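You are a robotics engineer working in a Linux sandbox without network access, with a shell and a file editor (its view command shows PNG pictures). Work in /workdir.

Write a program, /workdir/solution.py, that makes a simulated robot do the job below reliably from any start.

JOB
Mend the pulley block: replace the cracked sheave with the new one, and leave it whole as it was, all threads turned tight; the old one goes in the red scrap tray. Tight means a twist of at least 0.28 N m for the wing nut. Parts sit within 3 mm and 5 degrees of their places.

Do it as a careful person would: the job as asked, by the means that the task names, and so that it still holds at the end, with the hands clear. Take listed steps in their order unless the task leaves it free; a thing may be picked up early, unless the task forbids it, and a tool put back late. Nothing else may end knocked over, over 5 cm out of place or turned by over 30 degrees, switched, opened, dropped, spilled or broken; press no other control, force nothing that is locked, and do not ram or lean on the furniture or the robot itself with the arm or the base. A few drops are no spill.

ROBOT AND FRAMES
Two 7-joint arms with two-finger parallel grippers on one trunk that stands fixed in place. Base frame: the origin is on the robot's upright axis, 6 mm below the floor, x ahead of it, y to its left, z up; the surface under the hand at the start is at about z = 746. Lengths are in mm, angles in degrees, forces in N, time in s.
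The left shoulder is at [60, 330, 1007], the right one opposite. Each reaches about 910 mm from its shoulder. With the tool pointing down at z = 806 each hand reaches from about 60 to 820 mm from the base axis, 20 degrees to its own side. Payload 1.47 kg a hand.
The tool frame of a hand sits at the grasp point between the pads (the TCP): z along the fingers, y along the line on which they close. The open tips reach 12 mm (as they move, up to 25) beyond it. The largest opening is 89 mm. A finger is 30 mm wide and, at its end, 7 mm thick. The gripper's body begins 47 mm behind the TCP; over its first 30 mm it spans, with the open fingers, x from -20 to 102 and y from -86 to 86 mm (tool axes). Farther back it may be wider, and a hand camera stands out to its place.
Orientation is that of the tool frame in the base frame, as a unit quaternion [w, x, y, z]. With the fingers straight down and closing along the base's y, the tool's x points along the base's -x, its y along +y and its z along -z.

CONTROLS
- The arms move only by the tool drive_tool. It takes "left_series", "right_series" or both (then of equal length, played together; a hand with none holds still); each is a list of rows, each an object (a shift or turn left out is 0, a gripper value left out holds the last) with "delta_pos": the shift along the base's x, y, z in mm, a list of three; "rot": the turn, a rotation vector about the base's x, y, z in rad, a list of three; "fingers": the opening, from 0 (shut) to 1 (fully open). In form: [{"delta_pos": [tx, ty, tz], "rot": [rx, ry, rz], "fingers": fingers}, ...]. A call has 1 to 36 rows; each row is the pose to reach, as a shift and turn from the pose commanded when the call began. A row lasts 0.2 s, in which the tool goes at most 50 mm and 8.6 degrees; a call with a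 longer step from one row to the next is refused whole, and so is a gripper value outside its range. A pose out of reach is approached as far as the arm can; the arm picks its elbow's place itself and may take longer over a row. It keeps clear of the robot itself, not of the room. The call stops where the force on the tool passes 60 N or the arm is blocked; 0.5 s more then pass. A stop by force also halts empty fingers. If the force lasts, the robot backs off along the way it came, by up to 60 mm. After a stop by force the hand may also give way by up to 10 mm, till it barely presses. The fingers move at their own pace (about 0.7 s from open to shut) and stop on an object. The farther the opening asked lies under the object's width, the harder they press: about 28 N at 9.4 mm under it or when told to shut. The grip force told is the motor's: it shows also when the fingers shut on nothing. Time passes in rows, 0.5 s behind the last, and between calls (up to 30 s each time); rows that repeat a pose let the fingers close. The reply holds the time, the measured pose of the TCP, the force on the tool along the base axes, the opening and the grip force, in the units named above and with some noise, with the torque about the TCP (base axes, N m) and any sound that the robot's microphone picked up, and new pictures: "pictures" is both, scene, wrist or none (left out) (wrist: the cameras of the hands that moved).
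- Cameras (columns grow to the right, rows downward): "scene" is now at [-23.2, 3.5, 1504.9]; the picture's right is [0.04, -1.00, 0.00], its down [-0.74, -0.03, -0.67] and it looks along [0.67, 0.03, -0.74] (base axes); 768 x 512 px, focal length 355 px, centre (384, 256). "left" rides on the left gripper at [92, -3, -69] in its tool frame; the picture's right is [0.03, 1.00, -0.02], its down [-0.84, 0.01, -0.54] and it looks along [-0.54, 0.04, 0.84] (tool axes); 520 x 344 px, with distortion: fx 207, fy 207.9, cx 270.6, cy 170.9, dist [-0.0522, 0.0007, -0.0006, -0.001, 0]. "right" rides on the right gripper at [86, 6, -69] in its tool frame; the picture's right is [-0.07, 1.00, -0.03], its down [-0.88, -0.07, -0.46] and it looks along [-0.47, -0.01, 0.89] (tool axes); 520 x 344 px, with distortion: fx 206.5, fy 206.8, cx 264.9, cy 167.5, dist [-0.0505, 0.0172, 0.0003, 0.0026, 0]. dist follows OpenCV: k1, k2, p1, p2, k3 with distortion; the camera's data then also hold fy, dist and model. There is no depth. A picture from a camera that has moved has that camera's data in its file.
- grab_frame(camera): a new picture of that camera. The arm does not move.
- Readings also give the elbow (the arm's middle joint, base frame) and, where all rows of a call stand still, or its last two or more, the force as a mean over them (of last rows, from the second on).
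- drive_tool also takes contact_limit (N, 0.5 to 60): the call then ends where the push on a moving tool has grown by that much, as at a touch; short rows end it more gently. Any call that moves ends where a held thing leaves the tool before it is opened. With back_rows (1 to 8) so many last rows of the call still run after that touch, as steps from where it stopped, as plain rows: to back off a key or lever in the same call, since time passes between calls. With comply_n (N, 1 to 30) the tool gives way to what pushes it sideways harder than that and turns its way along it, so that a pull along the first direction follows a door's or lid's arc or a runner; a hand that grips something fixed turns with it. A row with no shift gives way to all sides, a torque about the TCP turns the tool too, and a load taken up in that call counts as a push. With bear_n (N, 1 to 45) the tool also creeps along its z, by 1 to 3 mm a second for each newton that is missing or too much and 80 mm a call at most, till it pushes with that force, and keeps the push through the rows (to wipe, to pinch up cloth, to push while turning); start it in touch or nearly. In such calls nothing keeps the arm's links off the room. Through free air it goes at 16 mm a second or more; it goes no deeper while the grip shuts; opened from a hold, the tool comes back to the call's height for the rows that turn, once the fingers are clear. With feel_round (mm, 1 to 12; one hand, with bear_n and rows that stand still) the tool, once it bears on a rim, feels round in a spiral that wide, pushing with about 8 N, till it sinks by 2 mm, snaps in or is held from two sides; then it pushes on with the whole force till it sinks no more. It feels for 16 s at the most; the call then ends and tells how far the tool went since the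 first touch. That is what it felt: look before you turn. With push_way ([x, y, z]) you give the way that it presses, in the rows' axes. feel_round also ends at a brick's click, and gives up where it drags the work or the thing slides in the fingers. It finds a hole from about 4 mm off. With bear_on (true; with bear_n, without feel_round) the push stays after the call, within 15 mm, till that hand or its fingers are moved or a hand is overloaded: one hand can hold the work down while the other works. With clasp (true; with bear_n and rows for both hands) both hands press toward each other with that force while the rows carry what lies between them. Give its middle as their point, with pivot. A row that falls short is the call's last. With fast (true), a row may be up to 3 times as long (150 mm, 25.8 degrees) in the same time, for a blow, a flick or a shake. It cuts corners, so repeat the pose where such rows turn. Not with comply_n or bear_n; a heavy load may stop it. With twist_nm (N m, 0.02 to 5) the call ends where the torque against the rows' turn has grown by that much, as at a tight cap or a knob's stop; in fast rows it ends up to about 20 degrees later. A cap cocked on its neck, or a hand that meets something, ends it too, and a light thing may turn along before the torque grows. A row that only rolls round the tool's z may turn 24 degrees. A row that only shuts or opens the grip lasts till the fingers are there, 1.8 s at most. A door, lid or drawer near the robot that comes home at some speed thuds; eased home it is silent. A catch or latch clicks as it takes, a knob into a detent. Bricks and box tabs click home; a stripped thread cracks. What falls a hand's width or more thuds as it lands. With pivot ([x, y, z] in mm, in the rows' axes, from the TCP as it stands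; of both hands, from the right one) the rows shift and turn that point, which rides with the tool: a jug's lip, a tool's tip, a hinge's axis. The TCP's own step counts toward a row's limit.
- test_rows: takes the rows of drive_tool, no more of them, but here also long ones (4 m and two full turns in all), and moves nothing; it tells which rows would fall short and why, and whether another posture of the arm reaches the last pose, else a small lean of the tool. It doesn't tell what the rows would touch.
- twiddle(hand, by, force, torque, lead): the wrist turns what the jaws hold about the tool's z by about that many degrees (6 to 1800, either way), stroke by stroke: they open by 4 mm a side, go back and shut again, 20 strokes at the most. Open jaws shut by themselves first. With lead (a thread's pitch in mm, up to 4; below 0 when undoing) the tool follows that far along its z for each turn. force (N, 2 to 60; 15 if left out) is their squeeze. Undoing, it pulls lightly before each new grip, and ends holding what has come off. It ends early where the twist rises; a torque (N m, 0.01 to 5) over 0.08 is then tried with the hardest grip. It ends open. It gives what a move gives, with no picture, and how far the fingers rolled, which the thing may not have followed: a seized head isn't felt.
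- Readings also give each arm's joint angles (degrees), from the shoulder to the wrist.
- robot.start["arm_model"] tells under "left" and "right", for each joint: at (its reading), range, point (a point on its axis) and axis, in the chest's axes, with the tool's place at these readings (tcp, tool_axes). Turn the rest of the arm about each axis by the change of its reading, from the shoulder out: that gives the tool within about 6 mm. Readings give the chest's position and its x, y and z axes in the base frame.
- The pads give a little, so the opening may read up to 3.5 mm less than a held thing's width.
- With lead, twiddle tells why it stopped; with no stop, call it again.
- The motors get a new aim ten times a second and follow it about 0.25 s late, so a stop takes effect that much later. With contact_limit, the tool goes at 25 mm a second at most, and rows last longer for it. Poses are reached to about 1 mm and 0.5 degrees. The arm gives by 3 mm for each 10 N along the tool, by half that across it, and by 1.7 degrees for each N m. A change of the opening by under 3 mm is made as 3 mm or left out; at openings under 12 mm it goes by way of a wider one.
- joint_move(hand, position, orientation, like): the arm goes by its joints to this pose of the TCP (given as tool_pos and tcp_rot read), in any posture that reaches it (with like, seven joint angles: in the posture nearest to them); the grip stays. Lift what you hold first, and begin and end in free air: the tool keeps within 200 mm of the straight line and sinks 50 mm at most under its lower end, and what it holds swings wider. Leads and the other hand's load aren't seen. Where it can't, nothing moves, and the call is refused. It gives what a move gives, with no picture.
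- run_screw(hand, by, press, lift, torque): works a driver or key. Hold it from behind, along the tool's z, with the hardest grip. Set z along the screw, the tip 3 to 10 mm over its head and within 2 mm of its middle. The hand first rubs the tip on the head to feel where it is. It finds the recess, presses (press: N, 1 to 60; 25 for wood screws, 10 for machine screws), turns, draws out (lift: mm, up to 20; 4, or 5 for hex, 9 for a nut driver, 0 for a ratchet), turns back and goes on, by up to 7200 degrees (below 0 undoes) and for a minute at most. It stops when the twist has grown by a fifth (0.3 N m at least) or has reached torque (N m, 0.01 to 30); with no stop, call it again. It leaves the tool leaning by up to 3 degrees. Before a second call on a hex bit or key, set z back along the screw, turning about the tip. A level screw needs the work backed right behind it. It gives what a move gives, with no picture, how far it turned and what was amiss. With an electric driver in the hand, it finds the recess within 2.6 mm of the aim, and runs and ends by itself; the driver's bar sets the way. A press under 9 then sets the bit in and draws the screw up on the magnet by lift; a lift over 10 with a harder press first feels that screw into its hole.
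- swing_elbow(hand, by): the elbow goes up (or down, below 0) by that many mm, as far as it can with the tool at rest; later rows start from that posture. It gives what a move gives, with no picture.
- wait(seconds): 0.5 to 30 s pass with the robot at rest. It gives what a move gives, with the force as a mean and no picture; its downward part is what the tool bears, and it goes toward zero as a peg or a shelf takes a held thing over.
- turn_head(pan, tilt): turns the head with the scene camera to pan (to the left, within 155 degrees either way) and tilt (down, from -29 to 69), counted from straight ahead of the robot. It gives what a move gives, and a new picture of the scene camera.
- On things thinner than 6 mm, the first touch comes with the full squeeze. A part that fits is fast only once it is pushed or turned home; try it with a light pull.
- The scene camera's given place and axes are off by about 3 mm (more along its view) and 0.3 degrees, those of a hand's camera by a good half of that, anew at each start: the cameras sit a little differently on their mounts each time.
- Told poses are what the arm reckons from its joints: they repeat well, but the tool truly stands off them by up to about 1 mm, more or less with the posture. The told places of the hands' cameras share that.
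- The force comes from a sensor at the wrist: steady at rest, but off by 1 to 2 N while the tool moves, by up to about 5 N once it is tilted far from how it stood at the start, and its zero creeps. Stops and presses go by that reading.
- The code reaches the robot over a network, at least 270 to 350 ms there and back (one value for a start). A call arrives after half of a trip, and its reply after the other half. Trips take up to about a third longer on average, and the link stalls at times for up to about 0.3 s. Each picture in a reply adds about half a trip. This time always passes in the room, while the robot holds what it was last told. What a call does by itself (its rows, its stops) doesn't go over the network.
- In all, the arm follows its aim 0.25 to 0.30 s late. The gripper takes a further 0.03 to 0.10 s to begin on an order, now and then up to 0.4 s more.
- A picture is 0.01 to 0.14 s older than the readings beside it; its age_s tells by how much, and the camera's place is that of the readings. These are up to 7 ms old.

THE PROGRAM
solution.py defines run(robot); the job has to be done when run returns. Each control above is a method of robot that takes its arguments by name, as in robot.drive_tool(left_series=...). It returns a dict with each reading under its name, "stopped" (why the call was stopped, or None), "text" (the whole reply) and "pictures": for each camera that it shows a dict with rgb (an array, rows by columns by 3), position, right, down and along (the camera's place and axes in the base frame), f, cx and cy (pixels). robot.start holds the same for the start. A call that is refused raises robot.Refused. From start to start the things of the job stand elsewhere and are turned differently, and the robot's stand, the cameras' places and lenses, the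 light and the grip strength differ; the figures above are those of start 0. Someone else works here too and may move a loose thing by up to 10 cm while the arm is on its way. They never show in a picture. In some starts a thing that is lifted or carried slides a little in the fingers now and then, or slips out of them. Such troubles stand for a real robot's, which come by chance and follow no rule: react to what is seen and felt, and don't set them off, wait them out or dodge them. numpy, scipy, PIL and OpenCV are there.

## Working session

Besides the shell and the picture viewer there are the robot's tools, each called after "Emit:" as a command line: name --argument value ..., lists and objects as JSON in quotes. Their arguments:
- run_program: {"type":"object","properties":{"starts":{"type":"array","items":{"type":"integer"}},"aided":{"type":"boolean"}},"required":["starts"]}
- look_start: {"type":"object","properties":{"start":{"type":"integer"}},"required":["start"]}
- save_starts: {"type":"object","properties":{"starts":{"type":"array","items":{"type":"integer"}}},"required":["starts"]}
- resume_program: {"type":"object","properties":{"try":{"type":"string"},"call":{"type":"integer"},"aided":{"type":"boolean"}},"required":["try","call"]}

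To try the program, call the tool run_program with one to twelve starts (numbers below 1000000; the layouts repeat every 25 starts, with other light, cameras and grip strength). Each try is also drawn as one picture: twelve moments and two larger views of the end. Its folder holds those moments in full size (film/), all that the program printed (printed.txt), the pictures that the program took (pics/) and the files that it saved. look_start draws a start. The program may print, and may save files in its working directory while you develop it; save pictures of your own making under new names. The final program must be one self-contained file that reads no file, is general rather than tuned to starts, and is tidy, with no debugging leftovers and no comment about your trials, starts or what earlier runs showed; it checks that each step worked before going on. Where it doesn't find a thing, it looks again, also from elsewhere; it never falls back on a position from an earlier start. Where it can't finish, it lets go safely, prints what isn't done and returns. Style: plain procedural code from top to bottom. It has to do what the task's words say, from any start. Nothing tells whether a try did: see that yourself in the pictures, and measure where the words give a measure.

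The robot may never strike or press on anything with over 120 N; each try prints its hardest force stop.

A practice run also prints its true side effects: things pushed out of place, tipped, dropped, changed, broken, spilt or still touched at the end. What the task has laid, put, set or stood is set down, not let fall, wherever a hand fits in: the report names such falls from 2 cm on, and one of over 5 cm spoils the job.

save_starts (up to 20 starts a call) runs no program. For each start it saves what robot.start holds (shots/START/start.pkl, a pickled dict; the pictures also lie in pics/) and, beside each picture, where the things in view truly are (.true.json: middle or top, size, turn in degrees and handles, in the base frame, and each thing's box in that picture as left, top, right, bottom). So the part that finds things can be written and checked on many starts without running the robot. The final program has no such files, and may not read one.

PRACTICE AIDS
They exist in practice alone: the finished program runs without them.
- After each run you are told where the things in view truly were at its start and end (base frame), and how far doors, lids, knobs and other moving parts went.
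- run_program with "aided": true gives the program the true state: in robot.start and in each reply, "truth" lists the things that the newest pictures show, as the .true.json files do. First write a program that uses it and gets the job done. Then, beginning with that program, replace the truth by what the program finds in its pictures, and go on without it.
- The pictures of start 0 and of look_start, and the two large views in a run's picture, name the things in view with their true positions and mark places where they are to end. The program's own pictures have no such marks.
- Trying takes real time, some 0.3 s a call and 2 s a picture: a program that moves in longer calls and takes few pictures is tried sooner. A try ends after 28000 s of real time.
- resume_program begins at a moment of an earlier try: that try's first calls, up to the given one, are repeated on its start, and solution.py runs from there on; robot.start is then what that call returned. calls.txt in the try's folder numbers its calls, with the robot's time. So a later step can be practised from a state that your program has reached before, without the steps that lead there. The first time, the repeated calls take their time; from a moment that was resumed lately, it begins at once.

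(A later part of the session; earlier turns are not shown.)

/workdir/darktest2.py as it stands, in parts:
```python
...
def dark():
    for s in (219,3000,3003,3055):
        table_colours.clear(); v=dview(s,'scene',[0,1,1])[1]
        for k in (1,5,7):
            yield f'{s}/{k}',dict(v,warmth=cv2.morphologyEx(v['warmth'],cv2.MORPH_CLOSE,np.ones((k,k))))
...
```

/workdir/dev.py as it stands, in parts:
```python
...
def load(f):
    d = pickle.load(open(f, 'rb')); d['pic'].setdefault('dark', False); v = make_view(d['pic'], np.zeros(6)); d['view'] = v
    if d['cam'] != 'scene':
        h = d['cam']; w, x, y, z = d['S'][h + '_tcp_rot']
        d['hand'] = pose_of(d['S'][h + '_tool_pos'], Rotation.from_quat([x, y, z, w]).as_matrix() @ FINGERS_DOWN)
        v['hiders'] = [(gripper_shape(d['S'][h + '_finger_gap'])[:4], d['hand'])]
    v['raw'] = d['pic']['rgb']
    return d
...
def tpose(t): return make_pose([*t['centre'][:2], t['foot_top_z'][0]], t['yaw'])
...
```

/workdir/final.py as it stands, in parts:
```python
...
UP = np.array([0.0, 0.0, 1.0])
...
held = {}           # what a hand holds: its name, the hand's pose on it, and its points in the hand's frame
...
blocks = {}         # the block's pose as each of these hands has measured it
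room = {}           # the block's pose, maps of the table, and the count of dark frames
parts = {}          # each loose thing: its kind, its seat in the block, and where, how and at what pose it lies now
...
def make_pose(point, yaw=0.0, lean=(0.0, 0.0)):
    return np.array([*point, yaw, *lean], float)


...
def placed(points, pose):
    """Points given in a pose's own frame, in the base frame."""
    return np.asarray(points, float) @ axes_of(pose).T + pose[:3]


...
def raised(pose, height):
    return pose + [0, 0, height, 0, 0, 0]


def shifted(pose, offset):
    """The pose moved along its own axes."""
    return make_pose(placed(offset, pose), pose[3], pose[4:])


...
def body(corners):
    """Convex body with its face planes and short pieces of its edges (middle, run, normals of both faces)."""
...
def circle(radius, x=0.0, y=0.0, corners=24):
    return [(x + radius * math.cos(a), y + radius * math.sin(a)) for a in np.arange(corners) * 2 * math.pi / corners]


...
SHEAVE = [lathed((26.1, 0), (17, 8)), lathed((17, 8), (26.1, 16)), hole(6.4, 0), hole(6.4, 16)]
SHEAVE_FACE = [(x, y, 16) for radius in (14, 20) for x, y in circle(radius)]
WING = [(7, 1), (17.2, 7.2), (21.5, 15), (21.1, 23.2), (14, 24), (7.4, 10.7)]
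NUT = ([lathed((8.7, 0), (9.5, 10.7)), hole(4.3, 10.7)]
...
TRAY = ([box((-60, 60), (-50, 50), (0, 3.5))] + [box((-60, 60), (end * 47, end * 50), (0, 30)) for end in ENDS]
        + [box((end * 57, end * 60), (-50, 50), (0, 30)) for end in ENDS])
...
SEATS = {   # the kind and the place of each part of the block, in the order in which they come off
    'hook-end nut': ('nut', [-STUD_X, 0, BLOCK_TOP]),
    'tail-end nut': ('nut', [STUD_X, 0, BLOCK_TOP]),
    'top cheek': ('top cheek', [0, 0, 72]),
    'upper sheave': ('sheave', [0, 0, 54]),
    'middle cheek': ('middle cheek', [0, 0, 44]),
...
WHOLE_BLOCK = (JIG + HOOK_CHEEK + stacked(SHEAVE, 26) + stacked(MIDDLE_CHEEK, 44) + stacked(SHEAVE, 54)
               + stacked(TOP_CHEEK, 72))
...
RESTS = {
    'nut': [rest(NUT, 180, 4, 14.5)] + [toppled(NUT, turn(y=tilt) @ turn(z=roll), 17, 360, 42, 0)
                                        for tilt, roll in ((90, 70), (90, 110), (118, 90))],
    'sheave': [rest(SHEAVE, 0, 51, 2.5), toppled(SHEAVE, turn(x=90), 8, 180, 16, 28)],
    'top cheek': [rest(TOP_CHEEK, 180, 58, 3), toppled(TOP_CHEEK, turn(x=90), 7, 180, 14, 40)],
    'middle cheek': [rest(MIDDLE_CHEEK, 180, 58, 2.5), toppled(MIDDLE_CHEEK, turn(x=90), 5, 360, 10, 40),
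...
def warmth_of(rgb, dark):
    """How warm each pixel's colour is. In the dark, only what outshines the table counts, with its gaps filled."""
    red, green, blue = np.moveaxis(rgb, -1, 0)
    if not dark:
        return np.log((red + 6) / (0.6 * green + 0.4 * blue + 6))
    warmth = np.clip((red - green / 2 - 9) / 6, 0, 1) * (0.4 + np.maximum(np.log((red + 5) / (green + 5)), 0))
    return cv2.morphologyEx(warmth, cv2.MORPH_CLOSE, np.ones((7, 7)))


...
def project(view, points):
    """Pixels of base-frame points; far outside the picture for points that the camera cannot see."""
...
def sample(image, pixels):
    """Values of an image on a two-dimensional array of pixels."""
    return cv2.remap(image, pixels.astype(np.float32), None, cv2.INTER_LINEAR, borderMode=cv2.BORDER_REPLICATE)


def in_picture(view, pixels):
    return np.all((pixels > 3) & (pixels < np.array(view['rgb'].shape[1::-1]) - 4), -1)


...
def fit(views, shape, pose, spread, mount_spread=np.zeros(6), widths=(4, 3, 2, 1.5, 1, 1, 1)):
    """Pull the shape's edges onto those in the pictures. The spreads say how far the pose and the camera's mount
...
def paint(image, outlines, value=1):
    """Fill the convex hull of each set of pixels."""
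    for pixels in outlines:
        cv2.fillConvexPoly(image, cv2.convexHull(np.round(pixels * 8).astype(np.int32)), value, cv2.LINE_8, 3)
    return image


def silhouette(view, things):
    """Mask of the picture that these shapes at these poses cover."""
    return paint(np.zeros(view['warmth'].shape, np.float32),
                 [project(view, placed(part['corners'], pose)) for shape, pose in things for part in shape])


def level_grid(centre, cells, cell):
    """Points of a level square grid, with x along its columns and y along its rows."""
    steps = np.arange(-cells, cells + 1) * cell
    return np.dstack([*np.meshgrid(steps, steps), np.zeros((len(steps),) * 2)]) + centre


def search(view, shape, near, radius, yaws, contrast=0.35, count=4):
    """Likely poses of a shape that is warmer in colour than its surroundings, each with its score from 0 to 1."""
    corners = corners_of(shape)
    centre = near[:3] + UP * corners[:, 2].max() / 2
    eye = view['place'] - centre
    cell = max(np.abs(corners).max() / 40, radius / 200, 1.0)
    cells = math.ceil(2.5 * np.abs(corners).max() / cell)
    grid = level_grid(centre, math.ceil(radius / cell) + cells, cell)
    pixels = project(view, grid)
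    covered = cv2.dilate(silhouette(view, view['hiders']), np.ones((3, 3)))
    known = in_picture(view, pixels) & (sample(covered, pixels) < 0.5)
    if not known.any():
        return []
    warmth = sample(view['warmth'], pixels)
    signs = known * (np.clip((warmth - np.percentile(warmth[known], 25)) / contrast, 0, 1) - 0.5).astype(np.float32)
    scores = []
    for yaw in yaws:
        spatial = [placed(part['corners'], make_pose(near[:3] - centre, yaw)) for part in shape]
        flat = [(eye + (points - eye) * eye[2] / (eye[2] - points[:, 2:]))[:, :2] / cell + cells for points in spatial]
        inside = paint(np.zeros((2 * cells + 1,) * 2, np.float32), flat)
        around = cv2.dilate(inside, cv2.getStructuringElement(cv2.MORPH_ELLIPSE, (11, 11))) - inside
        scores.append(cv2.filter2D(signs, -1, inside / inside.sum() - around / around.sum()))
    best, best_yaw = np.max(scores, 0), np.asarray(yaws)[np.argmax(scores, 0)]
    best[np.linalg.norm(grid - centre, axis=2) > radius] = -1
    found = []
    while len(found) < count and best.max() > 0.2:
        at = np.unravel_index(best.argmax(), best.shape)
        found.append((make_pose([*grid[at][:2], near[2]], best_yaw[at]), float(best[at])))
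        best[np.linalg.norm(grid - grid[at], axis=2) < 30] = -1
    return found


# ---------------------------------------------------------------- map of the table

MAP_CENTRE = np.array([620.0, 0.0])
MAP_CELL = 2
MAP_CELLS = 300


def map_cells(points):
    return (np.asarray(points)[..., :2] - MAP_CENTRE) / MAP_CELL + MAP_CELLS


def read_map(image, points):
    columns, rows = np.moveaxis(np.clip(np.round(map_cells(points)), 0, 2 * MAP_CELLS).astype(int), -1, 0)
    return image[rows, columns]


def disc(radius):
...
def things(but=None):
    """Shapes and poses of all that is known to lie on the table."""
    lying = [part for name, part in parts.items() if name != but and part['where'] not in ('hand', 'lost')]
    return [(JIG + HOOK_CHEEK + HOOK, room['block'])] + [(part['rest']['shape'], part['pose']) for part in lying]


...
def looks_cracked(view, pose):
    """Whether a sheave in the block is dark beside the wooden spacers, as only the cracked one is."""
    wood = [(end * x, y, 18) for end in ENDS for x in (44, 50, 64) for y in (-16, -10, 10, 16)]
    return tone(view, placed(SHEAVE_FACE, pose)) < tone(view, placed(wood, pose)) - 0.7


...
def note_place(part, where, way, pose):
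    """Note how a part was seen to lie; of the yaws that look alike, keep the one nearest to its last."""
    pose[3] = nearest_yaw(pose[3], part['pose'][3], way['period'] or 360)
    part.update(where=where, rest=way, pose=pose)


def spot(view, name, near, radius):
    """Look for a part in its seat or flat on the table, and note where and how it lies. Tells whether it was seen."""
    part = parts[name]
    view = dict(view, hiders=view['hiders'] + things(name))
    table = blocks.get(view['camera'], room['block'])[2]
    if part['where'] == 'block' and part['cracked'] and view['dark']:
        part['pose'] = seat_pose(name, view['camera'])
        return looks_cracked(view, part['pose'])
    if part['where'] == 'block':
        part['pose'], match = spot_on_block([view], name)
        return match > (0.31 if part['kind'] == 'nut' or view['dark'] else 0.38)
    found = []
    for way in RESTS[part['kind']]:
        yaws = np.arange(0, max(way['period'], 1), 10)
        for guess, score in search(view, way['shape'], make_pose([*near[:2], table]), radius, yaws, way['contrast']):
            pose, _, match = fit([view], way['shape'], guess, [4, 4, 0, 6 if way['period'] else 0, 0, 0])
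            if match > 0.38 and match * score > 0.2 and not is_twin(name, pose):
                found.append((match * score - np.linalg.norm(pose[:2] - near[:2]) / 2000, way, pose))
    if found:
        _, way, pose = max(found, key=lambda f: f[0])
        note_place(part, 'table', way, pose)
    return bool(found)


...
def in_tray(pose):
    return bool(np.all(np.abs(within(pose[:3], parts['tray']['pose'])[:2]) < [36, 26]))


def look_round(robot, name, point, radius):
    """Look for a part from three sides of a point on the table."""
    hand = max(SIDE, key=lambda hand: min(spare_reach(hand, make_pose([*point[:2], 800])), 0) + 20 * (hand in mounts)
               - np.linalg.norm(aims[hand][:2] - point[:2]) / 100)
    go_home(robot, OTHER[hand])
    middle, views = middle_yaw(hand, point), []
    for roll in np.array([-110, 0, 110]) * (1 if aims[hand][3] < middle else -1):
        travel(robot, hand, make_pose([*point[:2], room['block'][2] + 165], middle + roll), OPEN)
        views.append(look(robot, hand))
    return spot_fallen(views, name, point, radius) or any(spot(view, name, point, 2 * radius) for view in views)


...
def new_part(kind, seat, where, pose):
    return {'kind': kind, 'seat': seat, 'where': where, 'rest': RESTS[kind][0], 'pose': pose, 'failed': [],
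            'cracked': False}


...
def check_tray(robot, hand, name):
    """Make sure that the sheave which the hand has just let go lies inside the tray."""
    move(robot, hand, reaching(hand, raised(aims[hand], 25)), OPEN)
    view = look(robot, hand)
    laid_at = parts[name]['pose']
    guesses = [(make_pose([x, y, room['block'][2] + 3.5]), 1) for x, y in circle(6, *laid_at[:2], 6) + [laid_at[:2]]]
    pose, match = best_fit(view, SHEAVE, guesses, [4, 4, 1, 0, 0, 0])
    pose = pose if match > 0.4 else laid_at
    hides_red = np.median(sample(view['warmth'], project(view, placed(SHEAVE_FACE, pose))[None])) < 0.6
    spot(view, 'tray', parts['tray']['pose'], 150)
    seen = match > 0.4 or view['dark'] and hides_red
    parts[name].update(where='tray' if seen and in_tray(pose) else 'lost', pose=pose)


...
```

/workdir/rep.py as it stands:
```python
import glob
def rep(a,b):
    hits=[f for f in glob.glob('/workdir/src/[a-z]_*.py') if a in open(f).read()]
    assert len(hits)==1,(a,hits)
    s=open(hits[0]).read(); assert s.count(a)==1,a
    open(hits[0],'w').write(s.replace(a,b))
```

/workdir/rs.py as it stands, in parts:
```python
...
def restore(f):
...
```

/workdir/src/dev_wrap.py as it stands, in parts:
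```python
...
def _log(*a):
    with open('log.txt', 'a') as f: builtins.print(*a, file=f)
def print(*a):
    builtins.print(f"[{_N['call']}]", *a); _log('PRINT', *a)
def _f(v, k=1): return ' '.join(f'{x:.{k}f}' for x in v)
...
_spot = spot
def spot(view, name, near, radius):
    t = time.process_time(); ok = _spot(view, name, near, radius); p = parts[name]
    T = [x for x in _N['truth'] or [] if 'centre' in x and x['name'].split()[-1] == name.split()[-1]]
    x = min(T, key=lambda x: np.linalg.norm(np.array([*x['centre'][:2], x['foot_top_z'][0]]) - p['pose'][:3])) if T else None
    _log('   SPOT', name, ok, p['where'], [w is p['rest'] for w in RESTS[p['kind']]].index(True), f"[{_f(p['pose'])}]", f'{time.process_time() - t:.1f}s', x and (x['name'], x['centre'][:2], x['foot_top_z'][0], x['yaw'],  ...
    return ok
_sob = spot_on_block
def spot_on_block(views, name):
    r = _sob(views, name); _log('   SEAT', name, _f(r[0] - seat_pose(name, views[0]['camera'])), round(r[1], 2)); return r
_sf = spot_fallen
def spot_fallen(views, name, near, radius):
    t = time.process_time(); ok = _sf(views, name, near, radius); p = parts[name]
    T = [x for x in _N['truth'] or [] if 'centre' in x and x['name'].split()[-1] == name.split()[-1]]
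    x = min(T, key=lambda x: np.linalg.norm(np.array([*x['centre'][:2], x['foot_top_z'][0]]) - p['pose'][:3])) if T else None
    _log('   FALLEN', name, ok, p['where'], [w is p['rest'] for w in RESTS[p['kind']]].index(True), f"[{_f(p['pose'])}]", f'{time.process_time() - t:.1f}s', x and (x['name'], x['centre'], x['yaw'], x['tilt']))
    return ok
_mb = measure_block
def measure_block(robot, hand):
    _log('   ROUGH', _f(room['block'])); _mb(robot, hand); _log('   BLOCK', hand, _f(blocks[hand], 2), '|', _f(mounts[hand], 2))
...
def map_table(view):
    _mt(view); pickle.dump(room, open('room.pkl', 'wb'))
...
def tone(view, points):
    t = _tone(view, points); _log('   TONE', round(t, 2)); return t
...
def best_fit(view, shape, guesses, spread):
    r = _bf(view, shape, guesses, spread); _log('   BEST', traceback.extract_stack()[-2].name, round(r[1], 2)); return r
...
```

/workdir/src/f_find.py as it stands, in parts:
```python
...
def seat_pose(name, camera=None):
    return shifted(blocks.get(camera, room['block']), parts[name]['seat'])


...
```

View /workdir/mine/cracks.png

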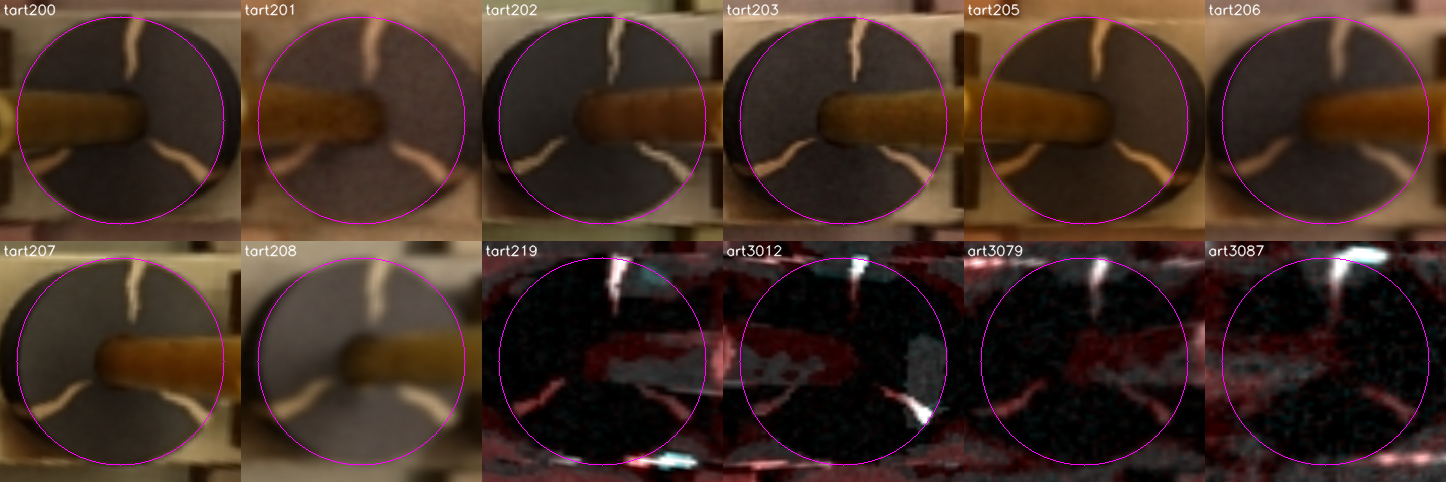

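```bash
cd /workdir && python3 - <<'E'
from rep import rep
rep('''    """How warm each pixel's colour is. In the dark, only what outshines the table counts, with its gaps filled."""''',
    '''    """How warm each pixel's colour is. In the dark, only what outshines the table or is pure red counts."""''')
rep('''    warmth = np.clip((red - green / 2 - 9) / 6, 0, 1) * (0.4 + np.maximum(np.log((red + 5) / (green + 5)), 0))
''','''    counts = np.clip((red - np.minimum(0.5 * green + 9, 1.5 * green + 2)) / 5, 0, 1)
    warmth = counts * (0.4 + np.maximum(np.log((red + 5) / (green + 5)), 0))
''')
rep('''def search(view, shape''','''def in_sight(view, pixels):
    """Which of a two-dimensional array of pixels lie in the picture and clear of the things that are known."""
    covered = cv2.dilate(silhouette(view, view['hiders']), np.ones((3, 3)))
    return in_picture(view, pixels) & (sample(covered, pixels) < 0.5)


def search(view, shape''')
rep('''    covered = cv2.dilate(silhouette(view, view['hiders']), np.ones((3, 3)))
    known = in_picture(view, pixels) & (sample(covered, pixels) < 0.5)
    if not''','''    known = in_sight(view, pixels)
    if not''')
rep('''        best[np.linalg.norm(grid - grid[at], axis=2) < 30] = -1
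    return found
''','''        best[np.linalg.norm(grid - grid[at], axis=2) < 30] = -1
    return found


def search_cracks(view, near, radius):
    """The likeliest pose of a sheave from whose middle three pale cracks run outward, and its score from 0 to 1."""
    grid = level_grid(near[:3], radius + 30, 1)
    pixels = project(view, grid + 16 * UP)
    light = np.sqrt(sample(view['rgb'][..., 0], pixels) + 10)
    lines = np.clip(2 * cv2.morphologyEx(light, cv2.MORPH_TOPHAT, np.ones((7, 7))) - 0.6, 0, 1) * in_sight(view, pixels)
    rays = []
    for yaw in range(0, 360, 6):
        ray = paint(np.zeros((61, 61), np.float32), [placed(CRACK, make_pose([30, 30, 0], yaw))[:, :2]])
        rays.append(cv2.filter2D(lines, -1, ray / ray.sum()))
    loose = np.max([np.roll(rays, step, 0) for step in (-1, 0, 1)], 0)
    stars = np.min(np.split(loose, 3), 0).max(0) - 2 * np.median(rays, 0)
    stars = cv2.GaussianBlur(stars, (0, 0), 1) * (np.linalg.norm(grid - near[:3], axis=2) <= radius)
    at = np.unravel_index(stars.argmax(), stars.shape)
    return make_pose(grid[at]), float(stars[at])
''')
rep('''WING = [''','''CRACK = [(11, 0, 0), (23, 0, 0)]
WING = [''')
E
cat > cracks2.py <<'E'
exec(open('/workdir/rs.py').read())
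for r in sorted(glob.glob('runs/032_*'))+['runs/031_start3000','runs/031_start3003','runs/031_start3055']:
    L=open(r+'/log.txt').read().split('BRING lower sheave')[1]; print(r)
    for n,who in re.findall(r'([0-9]+) PIC \w+ (\w+)',L)[:14 if '032' in r else 5]:
        d,v=restore(f"{r}/p{int(n):03d}.pkl"); P=parts['lower sheave']; t=time.time()
        if who=='lay_in_tray':
            if d['cam']!='scene': v['hiders'].append(([body(held[d['cam']]['points'])],d['hand']))
            vv=dict(v,hiders=v['hiders']+things('tray')); g=search(vv,TRAY,parts['tray']['pose'],150,np.arange(0,180,10),1.3,1)
            q,_,m=fit([vv],TRAY,g[0][0],[4,4,0,6,0,0]); print('   TRAY',n,d['cam'],round(g[0][1],2),round(m,2),q[:4]); continue
        T=[x for x in d['truth'] if x['name']=='cracked sheave' and 'centre' in x]; tp=tpose(T[0]) if T else None
        seat=seat_pose('lower sheave',d['cam']); s1=search_cracks(v,seat,3)[1]; s2=search_cracks(v,raised(parts['tray']['pose'],3.5),35)[1]
        near=make_pose([*(MAP_CENTRE if d['cam']=='scene' else d['hand'][:2]),room['block'][2]]); rad=560 if d['cam']=='scene' else 220
        vv=dict(v,hiders=v['hiders']+things('lower sheave')); p,s3=search_cracks(vv,near,rad); t=time.time()-t
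        f=search_cracks(dict(vv,hiders=vv['hiders']+[(SHEAVE,tp)]),near,rad)[1] if T else s3
        print('  ',n,d['cam'],who,'in seat' if T and tp[2]>seat[2]-5 else 'table' if T else '-','seat %.2f tray %.2f table %.2f false %.2f'%(s1,s2,s3,f),(p-tp)[:2].round(1) if T and s3>f else '','%.1fs'%t)
E
python3 cracks2.py
```

```text
runs/032_start219
   1071 right locate in seat seat 0.76 tray 0.00 table 0.43 false 0.43  1.2s
   1169 left locate table seat 0.00 tray 0.00 table 0.96 false 0.30 [ 0.5 -0.5] 0.9s
   1257 left look_round table seat 0.00 tray 0.00 table 0.99 false 0.27 [ 0.5 -1.4] 0.9s
   1340 left look_round table seat 0.00 tray 0.00 table 0.99 false 0.24 [ 0.8 -0.4] 0.9s
   1426 left look_round table seat 0.00 tray 0.00 table 0.97 false 0.19 [-0.6 -1.5] 1.1s
   1474 scene hunt table seat 0.00 tray 0.00 table 0.67 false 0.10 [4. 3.] 5.4s
   1507 right look_round table seat 0.00 tray 0.00 table 0.98 false 0.33 [ 1.1 -1.3] 0.9s
   1540 right look_round table seat 0.06 tray 0.00 table 0.99 false 0.53 [ 0.5 -1.5] 1.0s
   1573 right look_round table seat 0.03 tray 0.00 table 0.98 false 0.30 [-0.1 -1.4] 1.0s
   1666 left look_round table seat 0.14 tray 0.00 table 0.34 false 0.34  1.0s
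   1749 left look_round table seat 0.03 tray 0.00 table 0.47 false 0.47  0.9s
   1846 left look_round table seat 0.01 tray 0.00 table 0.37 false 0.37  0.9s
   1880 right look_round table seat 0.12 tray 0.00 table 0.48 false 0.48  0.9s
   1913 right look_round table seat 0.03 tray 0.00 table 0.31 false 0.31  0.9s
runs/032_start3012
   958 left locate in seat seat 0.69 tray 0.00 table 0.47 false 0.47  1.0s
   TRAY 1001 left 0.54 0.35 [859.85 266.88 749.9   72.57]
   TRAY 1064 scene 0.71 0.41 [850.03 261.88 749.9   78.32]
   1108 left look_round table seat 0.00 tray 0.05 table 0.34 false 0.34  1.0s
   1147 left look_round table seat 0.00 tray 0.03 table 0.41 false 0.41  0.8s
   1190 left look_round table seat 0.00 tray 0.14 table 0.32 false 0.32  0.8s
   1232 left locate table seat 0.00 tray 0.00 table 0.94 false 0.30 [2. 1.] 1.0s
   1276 left look_round table seat 0.00 tray 0.00 table 0.96 false 0.18 [1.5 0.8] 1.0s
   1318 left look_round table seat 0.02 tray 0.00 table 0.88 false 0.24 [1.2 2.2] 0.8s
   1362 left look_round table seat 0.00 tray 0.00 table 0.93 false 0.23 [1.4 1.6] 0.8s
   1402 left locate table seat 0.00 tray 0.00 table 0.90 false 0.27 [1.9 1.4] 0.9s
   TRAY 1445 left 0.49 0.2 [867.85 262.34 750.29  77.94]
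   TRAY 1508 scene 0.7 0.38 [850.64 261.84 750.29  77.38]
   1554 left look_round table seat 0.00 tray 0.04 table 0.37 false 0.37  0.9s
runs/032_start3079
   2042 right locate in seat seat 0.85 tray 0.00 table 0.38 false 0.38  0.8s
   2149 left locate table seat 0.00 tray 0.00 table 0.85 false 0.30 [ 0.  -0.2] 0.8s
   2246 left look_round table seat 0.00 tray 0.00 table 0.96 false 0.24 [ 1.  -0.8] 0.9s
   2343 left look_round table seat 0.05 tray 0.00 table 0.89 false 0.22 [0.6 0. ] 0.8s
   2440 left look_round table seat 0.00 tray 0.00 table 0.96 false 0.26 [ 0.5 -1.1] 0.8s
   2491 scene hunt table seat 0.00 tray 0.00 table 0.64 false 0.13 [-4. -2.] 4.7s
   2569 right look_round table seat 0.00 tray 0.00 table 0.60 false 0.20 [ 2.7 -1.3] 0.9s
   2647 right look_round table seat 0.03 tray 0.00 table 0.91 false 0.20 [-0.8 -2.4] 0.8s
   2723 right look_round table seat 0.11 tray 0.08 table 0.85 false 0.21 [ 1.5 -0.3] 0.8s
   2799 right look_round table seat 0.02 tray 0.10 table 0.41 false 0.41  0.8s
   2883 right look_round table seat 0.00 tray 0.00 table 0.26 false 0.26  0.9s
   2959 right look_round table seat 0.02 tray 0.01 table 0.25 false 0.25  0.9s
   3046 right look_round table seat 0.00 tray 0.00 table 0.36 false 0.36  0.8s
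   3135 right look_round table seat 0.00 tray 0.00 table 0.42 false 0.42  0.8s
runs/032_start3087
   1914 left locate in seat seat 0.73 tray 0.00 table 0.31 false 0.31  0.9s
   TRAY 2016 left 0.46 0.3 [859.33 265.68 750.25  71.68]
   TRAY 2069 scene 0.67 0.45 [867.06 257.66 750.25  73.83]
   2170 left look_round table seat 0.00 tray 0.08 table 0.84 false 0.35 [1.3 1.9] 1.0s
   2267 left look_round table seat 0.00 tray 0.11 table 0.68 false 0.40 [0.7 2.6] 1.0s
   2364 left look_round table seat 0.00 tray 0.08 table 0.79 false 0.38 [1.1 0.8] 0.8s
   2461 left locate table seat 0.00 tray 0.10 table 0.88 false 0.29 [1.3 0.6] 0.8s
   2558 left look_round table seat 0.00 tray 0.02 table 0.90 false 0.11 [ 1.4 -0.1] 1.0s
   2655 left look_round table seat 0.09 tray 0.08 table 0.87 false 0.12 [0.4 0.9] 0.8s
   2752 left look_round table seat 0.02 tray 0.05 table 0.82 false 0.26 [ 1.3 -0.4] 0.8s
   2807 scene hunt table seat 0.00 tray 0.00 table 0.58 false 0.09 [ 7. -5.] 4.5s
   2905 left look_round table seat 0.00 tray 0.04 table 0.87 false 0.15 [0.9 0.2] 0.9s
   3002 left look_round table seat 0.07 tray 0.06 table 0.94 false 0.14 [1.1 1.8] 0.8s
   3099 left look_round table seat 0.01 tray 0.05 table 0.91 false 0.34 [0.7 0.6] 0.8s
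runs/031_start3000
   1319 left locate in seat seat 0.56 tray 0.00 table 0.58 false 0.58  0.8s
   1376 left look_round in seat seat 0.74 tray 0.00 table 0.22 false 0.22  0.9s
   1433 left look_round in seat seat 0.80 tray 0.00 table 0.52 false 0.52  0.9s
   1491 left look_round in seat seat 0.84 tray 0.00 table 0.33 false 0.33  0.8s
   1555 scene hunt in seat seat 0.00 tray 0.00 table 0.35 false 0.35  5.0s
runs/031_start3003
   2505 right locate in seat seat 0.82 tray 0.00 table 0.39 false 0.39  0.9s
   2650 right look_round in seat seat 0.69 tray 0.00 table 0.09 false 0.09  1.0s
   2795 right look_round in seat seat 0.67 tray 0.00 table 0.41 false 0.41  0.9s
   2940 right look_round in seat seat 0.93 tray 0.00 table 0.52 false 0.52  0.9s
   3019 scene hunt in seat seat 0.17 tray 0.00 table 0.30 false 0.30  4.9s
runs/031_start3055
   966 left locate in seat seat 0.64 tray 0.00 table 0.30 false 0.30  0.8s
   1008 left look_round in seat seat 0.81 tray 0.00 table 0.27 false 0.27  0.8s
   1050 left look_round in seat seat 0.87 tray 0.00 table 0.38 false 0.38  0.9s
   1095 left look_round in seat seat 0.77 tray 0.00 table 0.31 false 0.31  0.8s
   1240 scene hunt in seat seat 0.01 tray 0.00 table 0.33 false 0.33  4.6s
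```

```bash
cd /workdir && python3 - <<'E'
from rep import rep
rep('''def spot(view, name, near, radius):
    """Look for a part in its seat or flat on the table, and note where and how it lies. Tells whether it was seen."""
    part = parts[name]
    view = dict(view, hiders=view['hiders'] + things(name))
    table = blocks.get(view['camera'], room['block'])[2]
    if part['where'] == 'block' and part['cracked'] and view['dark']:
        part['pose'] = seat_pose(name, view['camera'])
        return looks_cracked(view, part['pose'])
''','''def spot_by_cracks(view, name, near, radius):
    """Look for the old sheave in its seat, in the tray and on the table by its cracks, which show even in the dark."""
    clear_view = dict(view, hiders=view['hiders'] + things(name))
    places = {'block': search_cracks(view, seat_pose(name, view['camera']), 2),
              'tray': search_cracks(view, raised(parts['tray']['pose'], 3.5), 40),
              'table': search_cracks(clear_view, near, radius)}
    for where, (pose, score) in places.items():
        if (score > 0.55 and read_map(room['bare'], pose)) if where == 'table' else score > 0.35:
            note_place(parts[name], where, RESTS['sheave'][0], pose)
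            return True
    return False


def spot(view, name, near, radius):
    """Look for a part in its seat or flat on the table, and note where and how it lies. Tells whether it was seen."""
    part, near = parts[name], make_pose([*near[:2], blocks.get(view['camera'], room['block'])[2]])
    if part['cracked'] and view['dark']:
        return spot_by_cracks(view, name, near, radius)
    view = dict(view, hiders=view['hiders'] + things(name))
''')
rep('''    found = []
    for way in RESTS[part['kind']]:
''','''    found, faint = [], 0.6 if name == 'tray' and view['dark'] else 1
    for way in RESTS[part['kind']]:
''')
rep('''make_pose([*near[:2], table]), radius, yaws''','''near, radius, yaws''')
rep('''if match > 0.38 and match * score > 0.2 and''','''if match > 0.38 * faint and match * score > 0.2 * faint and''')
rep('''    return spot_fallen(views, name, point, radius) or any(spot(view, name, point, 2 * radius) for view in views)
''','''    shows_outline = not (parts[name]['cracked'] and views[0]['dark'])
    if shows_outline and spot_fallen(views, name, point, radius):
        return True
    return any(spot(view, name, point, 2 * radius) for view in views)
''')
rep('''    pose = pose if match > 0.4 else laid_at
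    hides_red = np.median(sample(view['warmth'], project(view, placed(SHEAVE_FACE, pose))[None])) < 0.6
    spot(view, 'tray', parts['tray']['pose'], 150)
    seen = match > 0.4 or view['dark'] and hides_red
    parts[name].update(where='tray' if seen and in_tray(pose) else 'lost', pose=pose)
''','''    spot(view, 'tray', parts['tray']['pose'], 150)
    parts[name].update(where='tray' if match > 0.4 and in_tray(pose) else 'lost', pose=pose)
''')
rep('''    pose, match = best_fit(view, SHEAVE, guesses, [4, 4, 1, 0, 0, 0])
''','''    if view['dark']:
        pose, match = search_cracks(view, guesses[-1][0], 15)
    else:
        pose, match = best_fit(view, SHEAVE, guesses, [4, 4, 1, 0, 0, 0])
''')
rep('''SHEAVE_FACE = [(x, y, 16) for radius in (14, 20) for x, y in circle(radius)]
''','')
rep('''    return tone(view, placed(SHEAVE_FACE, pose))''','''    face = [(x, y, 16) for radius in (14, 20) for x, y in circle(radius)]
    return tone(view, placed(face, pose))''')
s=open('/workdir/src/dev_wrap.py').read()
s=s.replace("_mb = measure_block\n","_sc = search_cracks\ndef search_cracks(view, near, radius):\n    r = _sc(view, near, radius); _log('   CRACKS', radius, _f(r[0]), round(r[1], 2)); return r\n_mb = measure_block\n")
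open('/workdir/src/dev_wrap.py','w').write(s)
E
./build.sh; awk 'length>120{print FNR": "length}' final.py; cat > darkchk.py <<'E'
exec(open('/workdir/rs.py').read())
for r in sorted(glob.glob('runs/032_*'))+['runs/031_start3000','runs/031_start3003','runs/031_start3055']:
    log=open(r+'/log.txt').read(); L=log.split('BRING lower sheave')[1]; print(r)
    for n,who in re.findall(r'([0-9]+) PIC \w+ (\w+)',L)[:3]:
        d,v=restore(f"{r}/p{int(n):03d}.pkl")
        for k,p in parts.items(): p['cracked']=k=='lower sheave'
        name='tray' if who=='lay_in_tray' else 'lower sheave'
        if d['cam'] in held: v['hiders'].append(([body(held[d['cam']]['points'])],d['hand']))
        print('  ',n,name,spot(v,name,parts[name]['pose'],130),parts[name]['where'],parts[name]['pose'][:4])
    v=load(f"{r}/p{int(re.findall(r'([0-9]+) PIC',log)[0]):03d}.pkl")['view']; v['camera']='scene'
    for name,(kind,seat) in SEATS.items(): parts[name]=new_part(kind,seat,'block',shifted(room['block'],seat))
    g=search(v,WHOLE_BLOCK,make_pose([*MAP_CENTRE,742]),450,np.arange(-180,0,6),count=12); print('   block',*best_fit(v,WHOLE_BLOCK,g,[8,8,0,6,0,0]))
    for name in ('tray','new sheave'): parts[name]['where']='lost'
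    for name in ('tray','new sheave'): print('   scene',name,spot(v,name,MAP_CENTRE,560),parts[name]['pose'][:4])
    map_table(v); print('   front edge',MAP_CENTRE[0]+2*(np.flatnonzero(room['bare'][300])[0]-300),'others in front',room['others'][:,:300].sum())
E
python3 darkchk.py
```

```text
1542 final.py
runs/032_start219
   1071 lower sheave True block [649.24  -2.4  761.89   0.  ]
   1169 lower sheave True table [401.36  20.21 736.37   0.  ]
   1257 lower sheave True table [401.36  19.21 736.37   0.  ]
   block [645.45   2.32 742.   -89.75   0.     0.  ] 0.22327493491203063
   scene tray True [691.25 346.27 736.37 -89.42]
   scene new sheave True [ 663.82 -337.06  736.37    0.  ]
   front edge 208.0 others in front 9002
runs/032_start3012
   958 lower sheave True block [682.97  26.86 775.9    0.  ]
   1001 tray True table [ 859.85  266.88  749.9  -107.43]
   1064 tray True table [ 850.03  261.88  749.9  -101.68]
   block [682.95  24.49 742.   -85.65   0.     0.  ] 0.31053317855534573
   scene tray True [ 849.83  262.56  749.9  -102.85]
   scene new sheave True [ 639.06 -319.74  749.9     0.  ]
   front edge 230.0 others in front 0
runs/032_start3079
   2042 lower sheave True block [633.66 -53.46 769.31   0.  ]
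   2149 lower sheave True table [380.7  -79.97 743.49   0.  ]
   2246 lower sheave True table [380.7  -79.97 743.49   0.  ]
   block [631.66 -52.63 742.   -89.76   0.     0.  ] 0.2373813229659532
   scene tray True [ 732.59  247.65  743.31 -136.31]
   scene new sheave True [ 544.44 -436.87  743.31    0.  ]
   front edge 180.0 others in front 0
runs/032_start3087
   1914 lower sheave True block [680.42  25.1  776.25   0.  ]
   2016 tray True table [ 859.33  265.68  750.25 -108.32]
   2069 tray True table [ 867.06  257.66  750.25 -106.17]
   block [694.49  17.36 742.   -86.04   0.     0.  ] 0.27875175279920295
   scene tray True [ 867.09  256.89  750.25 -105.97]
   scene new sheave True [ 645.84 -328.56  750.25    0.  ]
   front edge 236.0 others in front 0
runs/031_start3000
   1319 lower sheave True block [666.32  27.36 771.38   0.  ]
   1376 lower sheave True block [665.32  26.36 771.38   0.  ]
   1433 lower sheave True block [664.32  26.36 771.38   0.  ]
   block [666.67  23.42 742.   -86.53   0.     0.  ] 0.3013404395709267
   scene tray True [663.3  391.19 745.38 -95.22]
   scene new sheave True [ 574.78 -289.88  745.38    0.  ]
   front edge 216.0 others in front 0
runs/031_start3003
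   2505 lower sheave True block [696.22 -84.78 758.02   0.  ]
   2650 lower sheave True block [696.22 -84.78 758.02   0.  ]
   2795 lower sheave True block [695.22 -83.78 758.02   0.  ]
   block [688.64 -85.79 742.   -85.14   0.     0.  ] 0.2766278087397327
   scene tray True [778.25 225.92 732.02 -83.93]
   scene new sheave True [ 826.   -207.55  732.02    0.  ]
   front edge 242.0 others in front 0
runs/031_start3055
   966 lower sheave True block [697.06  88.69 770.78   0.  ]
   1008 lower sheave True block [696.06  88.69 770.78   0.  ]
   1050 lower sheave True block [697.06  88.69 770.78   0.  ]
   block [709.3   92.28 742.   -82.9    0.     0.  ] 0.26225140441312117
   scene tray True [709.34 402.38 744.78 -94.55]
   scene new sheave True [ 713.4  -242.76  744.78    0.  ]
   front edge 262.0 others in front 0
```

```bash
cd /workdir && ls && ls src && cat build.sh && wc -l final.py solution.py solution_v4.py && df -h . && ls runs | tail -20
```

```text
build.sh
cracks.py
cracks2.py
darkchk.py
darkcr.py
darkexp.py
darktest.py
darktest2.py
darktray.py
dev.py
drops.sh
final.py
ho.sh
kin.py
lg.sh
lib0.py
lib1.py
mine
mkresume.py
nutmargin.py
pics
rep.py
rs.py
runs
shots
slides.py
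solution.py
solution_v4.py
src
src_v1
src_v2
src_v3
src_v4
start0
sub.py
vis.py
a_head.py
aided0.py
b_shapes.py
c_see.py
d_map.py
dev_dark.py
dev_drop.py
dev_fall.py
dev_resume.py
dev_wrap.py
e_arms.py
f_find.py
g_handle.py
h_nuts.py
i_job.py
motion0.py
#!/bin/bash
cd /workdir; cat src/[a-z]_*.py > final.py; if [ "$1" = final ]; then cp final.py solution.py; else cat final.py src/dev_wrap.py $1 > solution.py; fi; python3 -c "import solution"; wc -l final.py
  1542 final.py
  1614 solution.py
  1455 solution_v4.py
  4611 total
Filesystem      Size  Used Avail Use% Mounted on
/dev/vda        252G  6.9G   75G   9% /
024_start215
024_start216
024_start217
024_start218
024_start219
024_start220
024_start221
024_start222
030_start219
030_start3000
030_start3003
030_start3055
031_start219
031_start3000
031_start3003
031_start3055
032_start219
032_start3012
032_start3079
032_start3087
```

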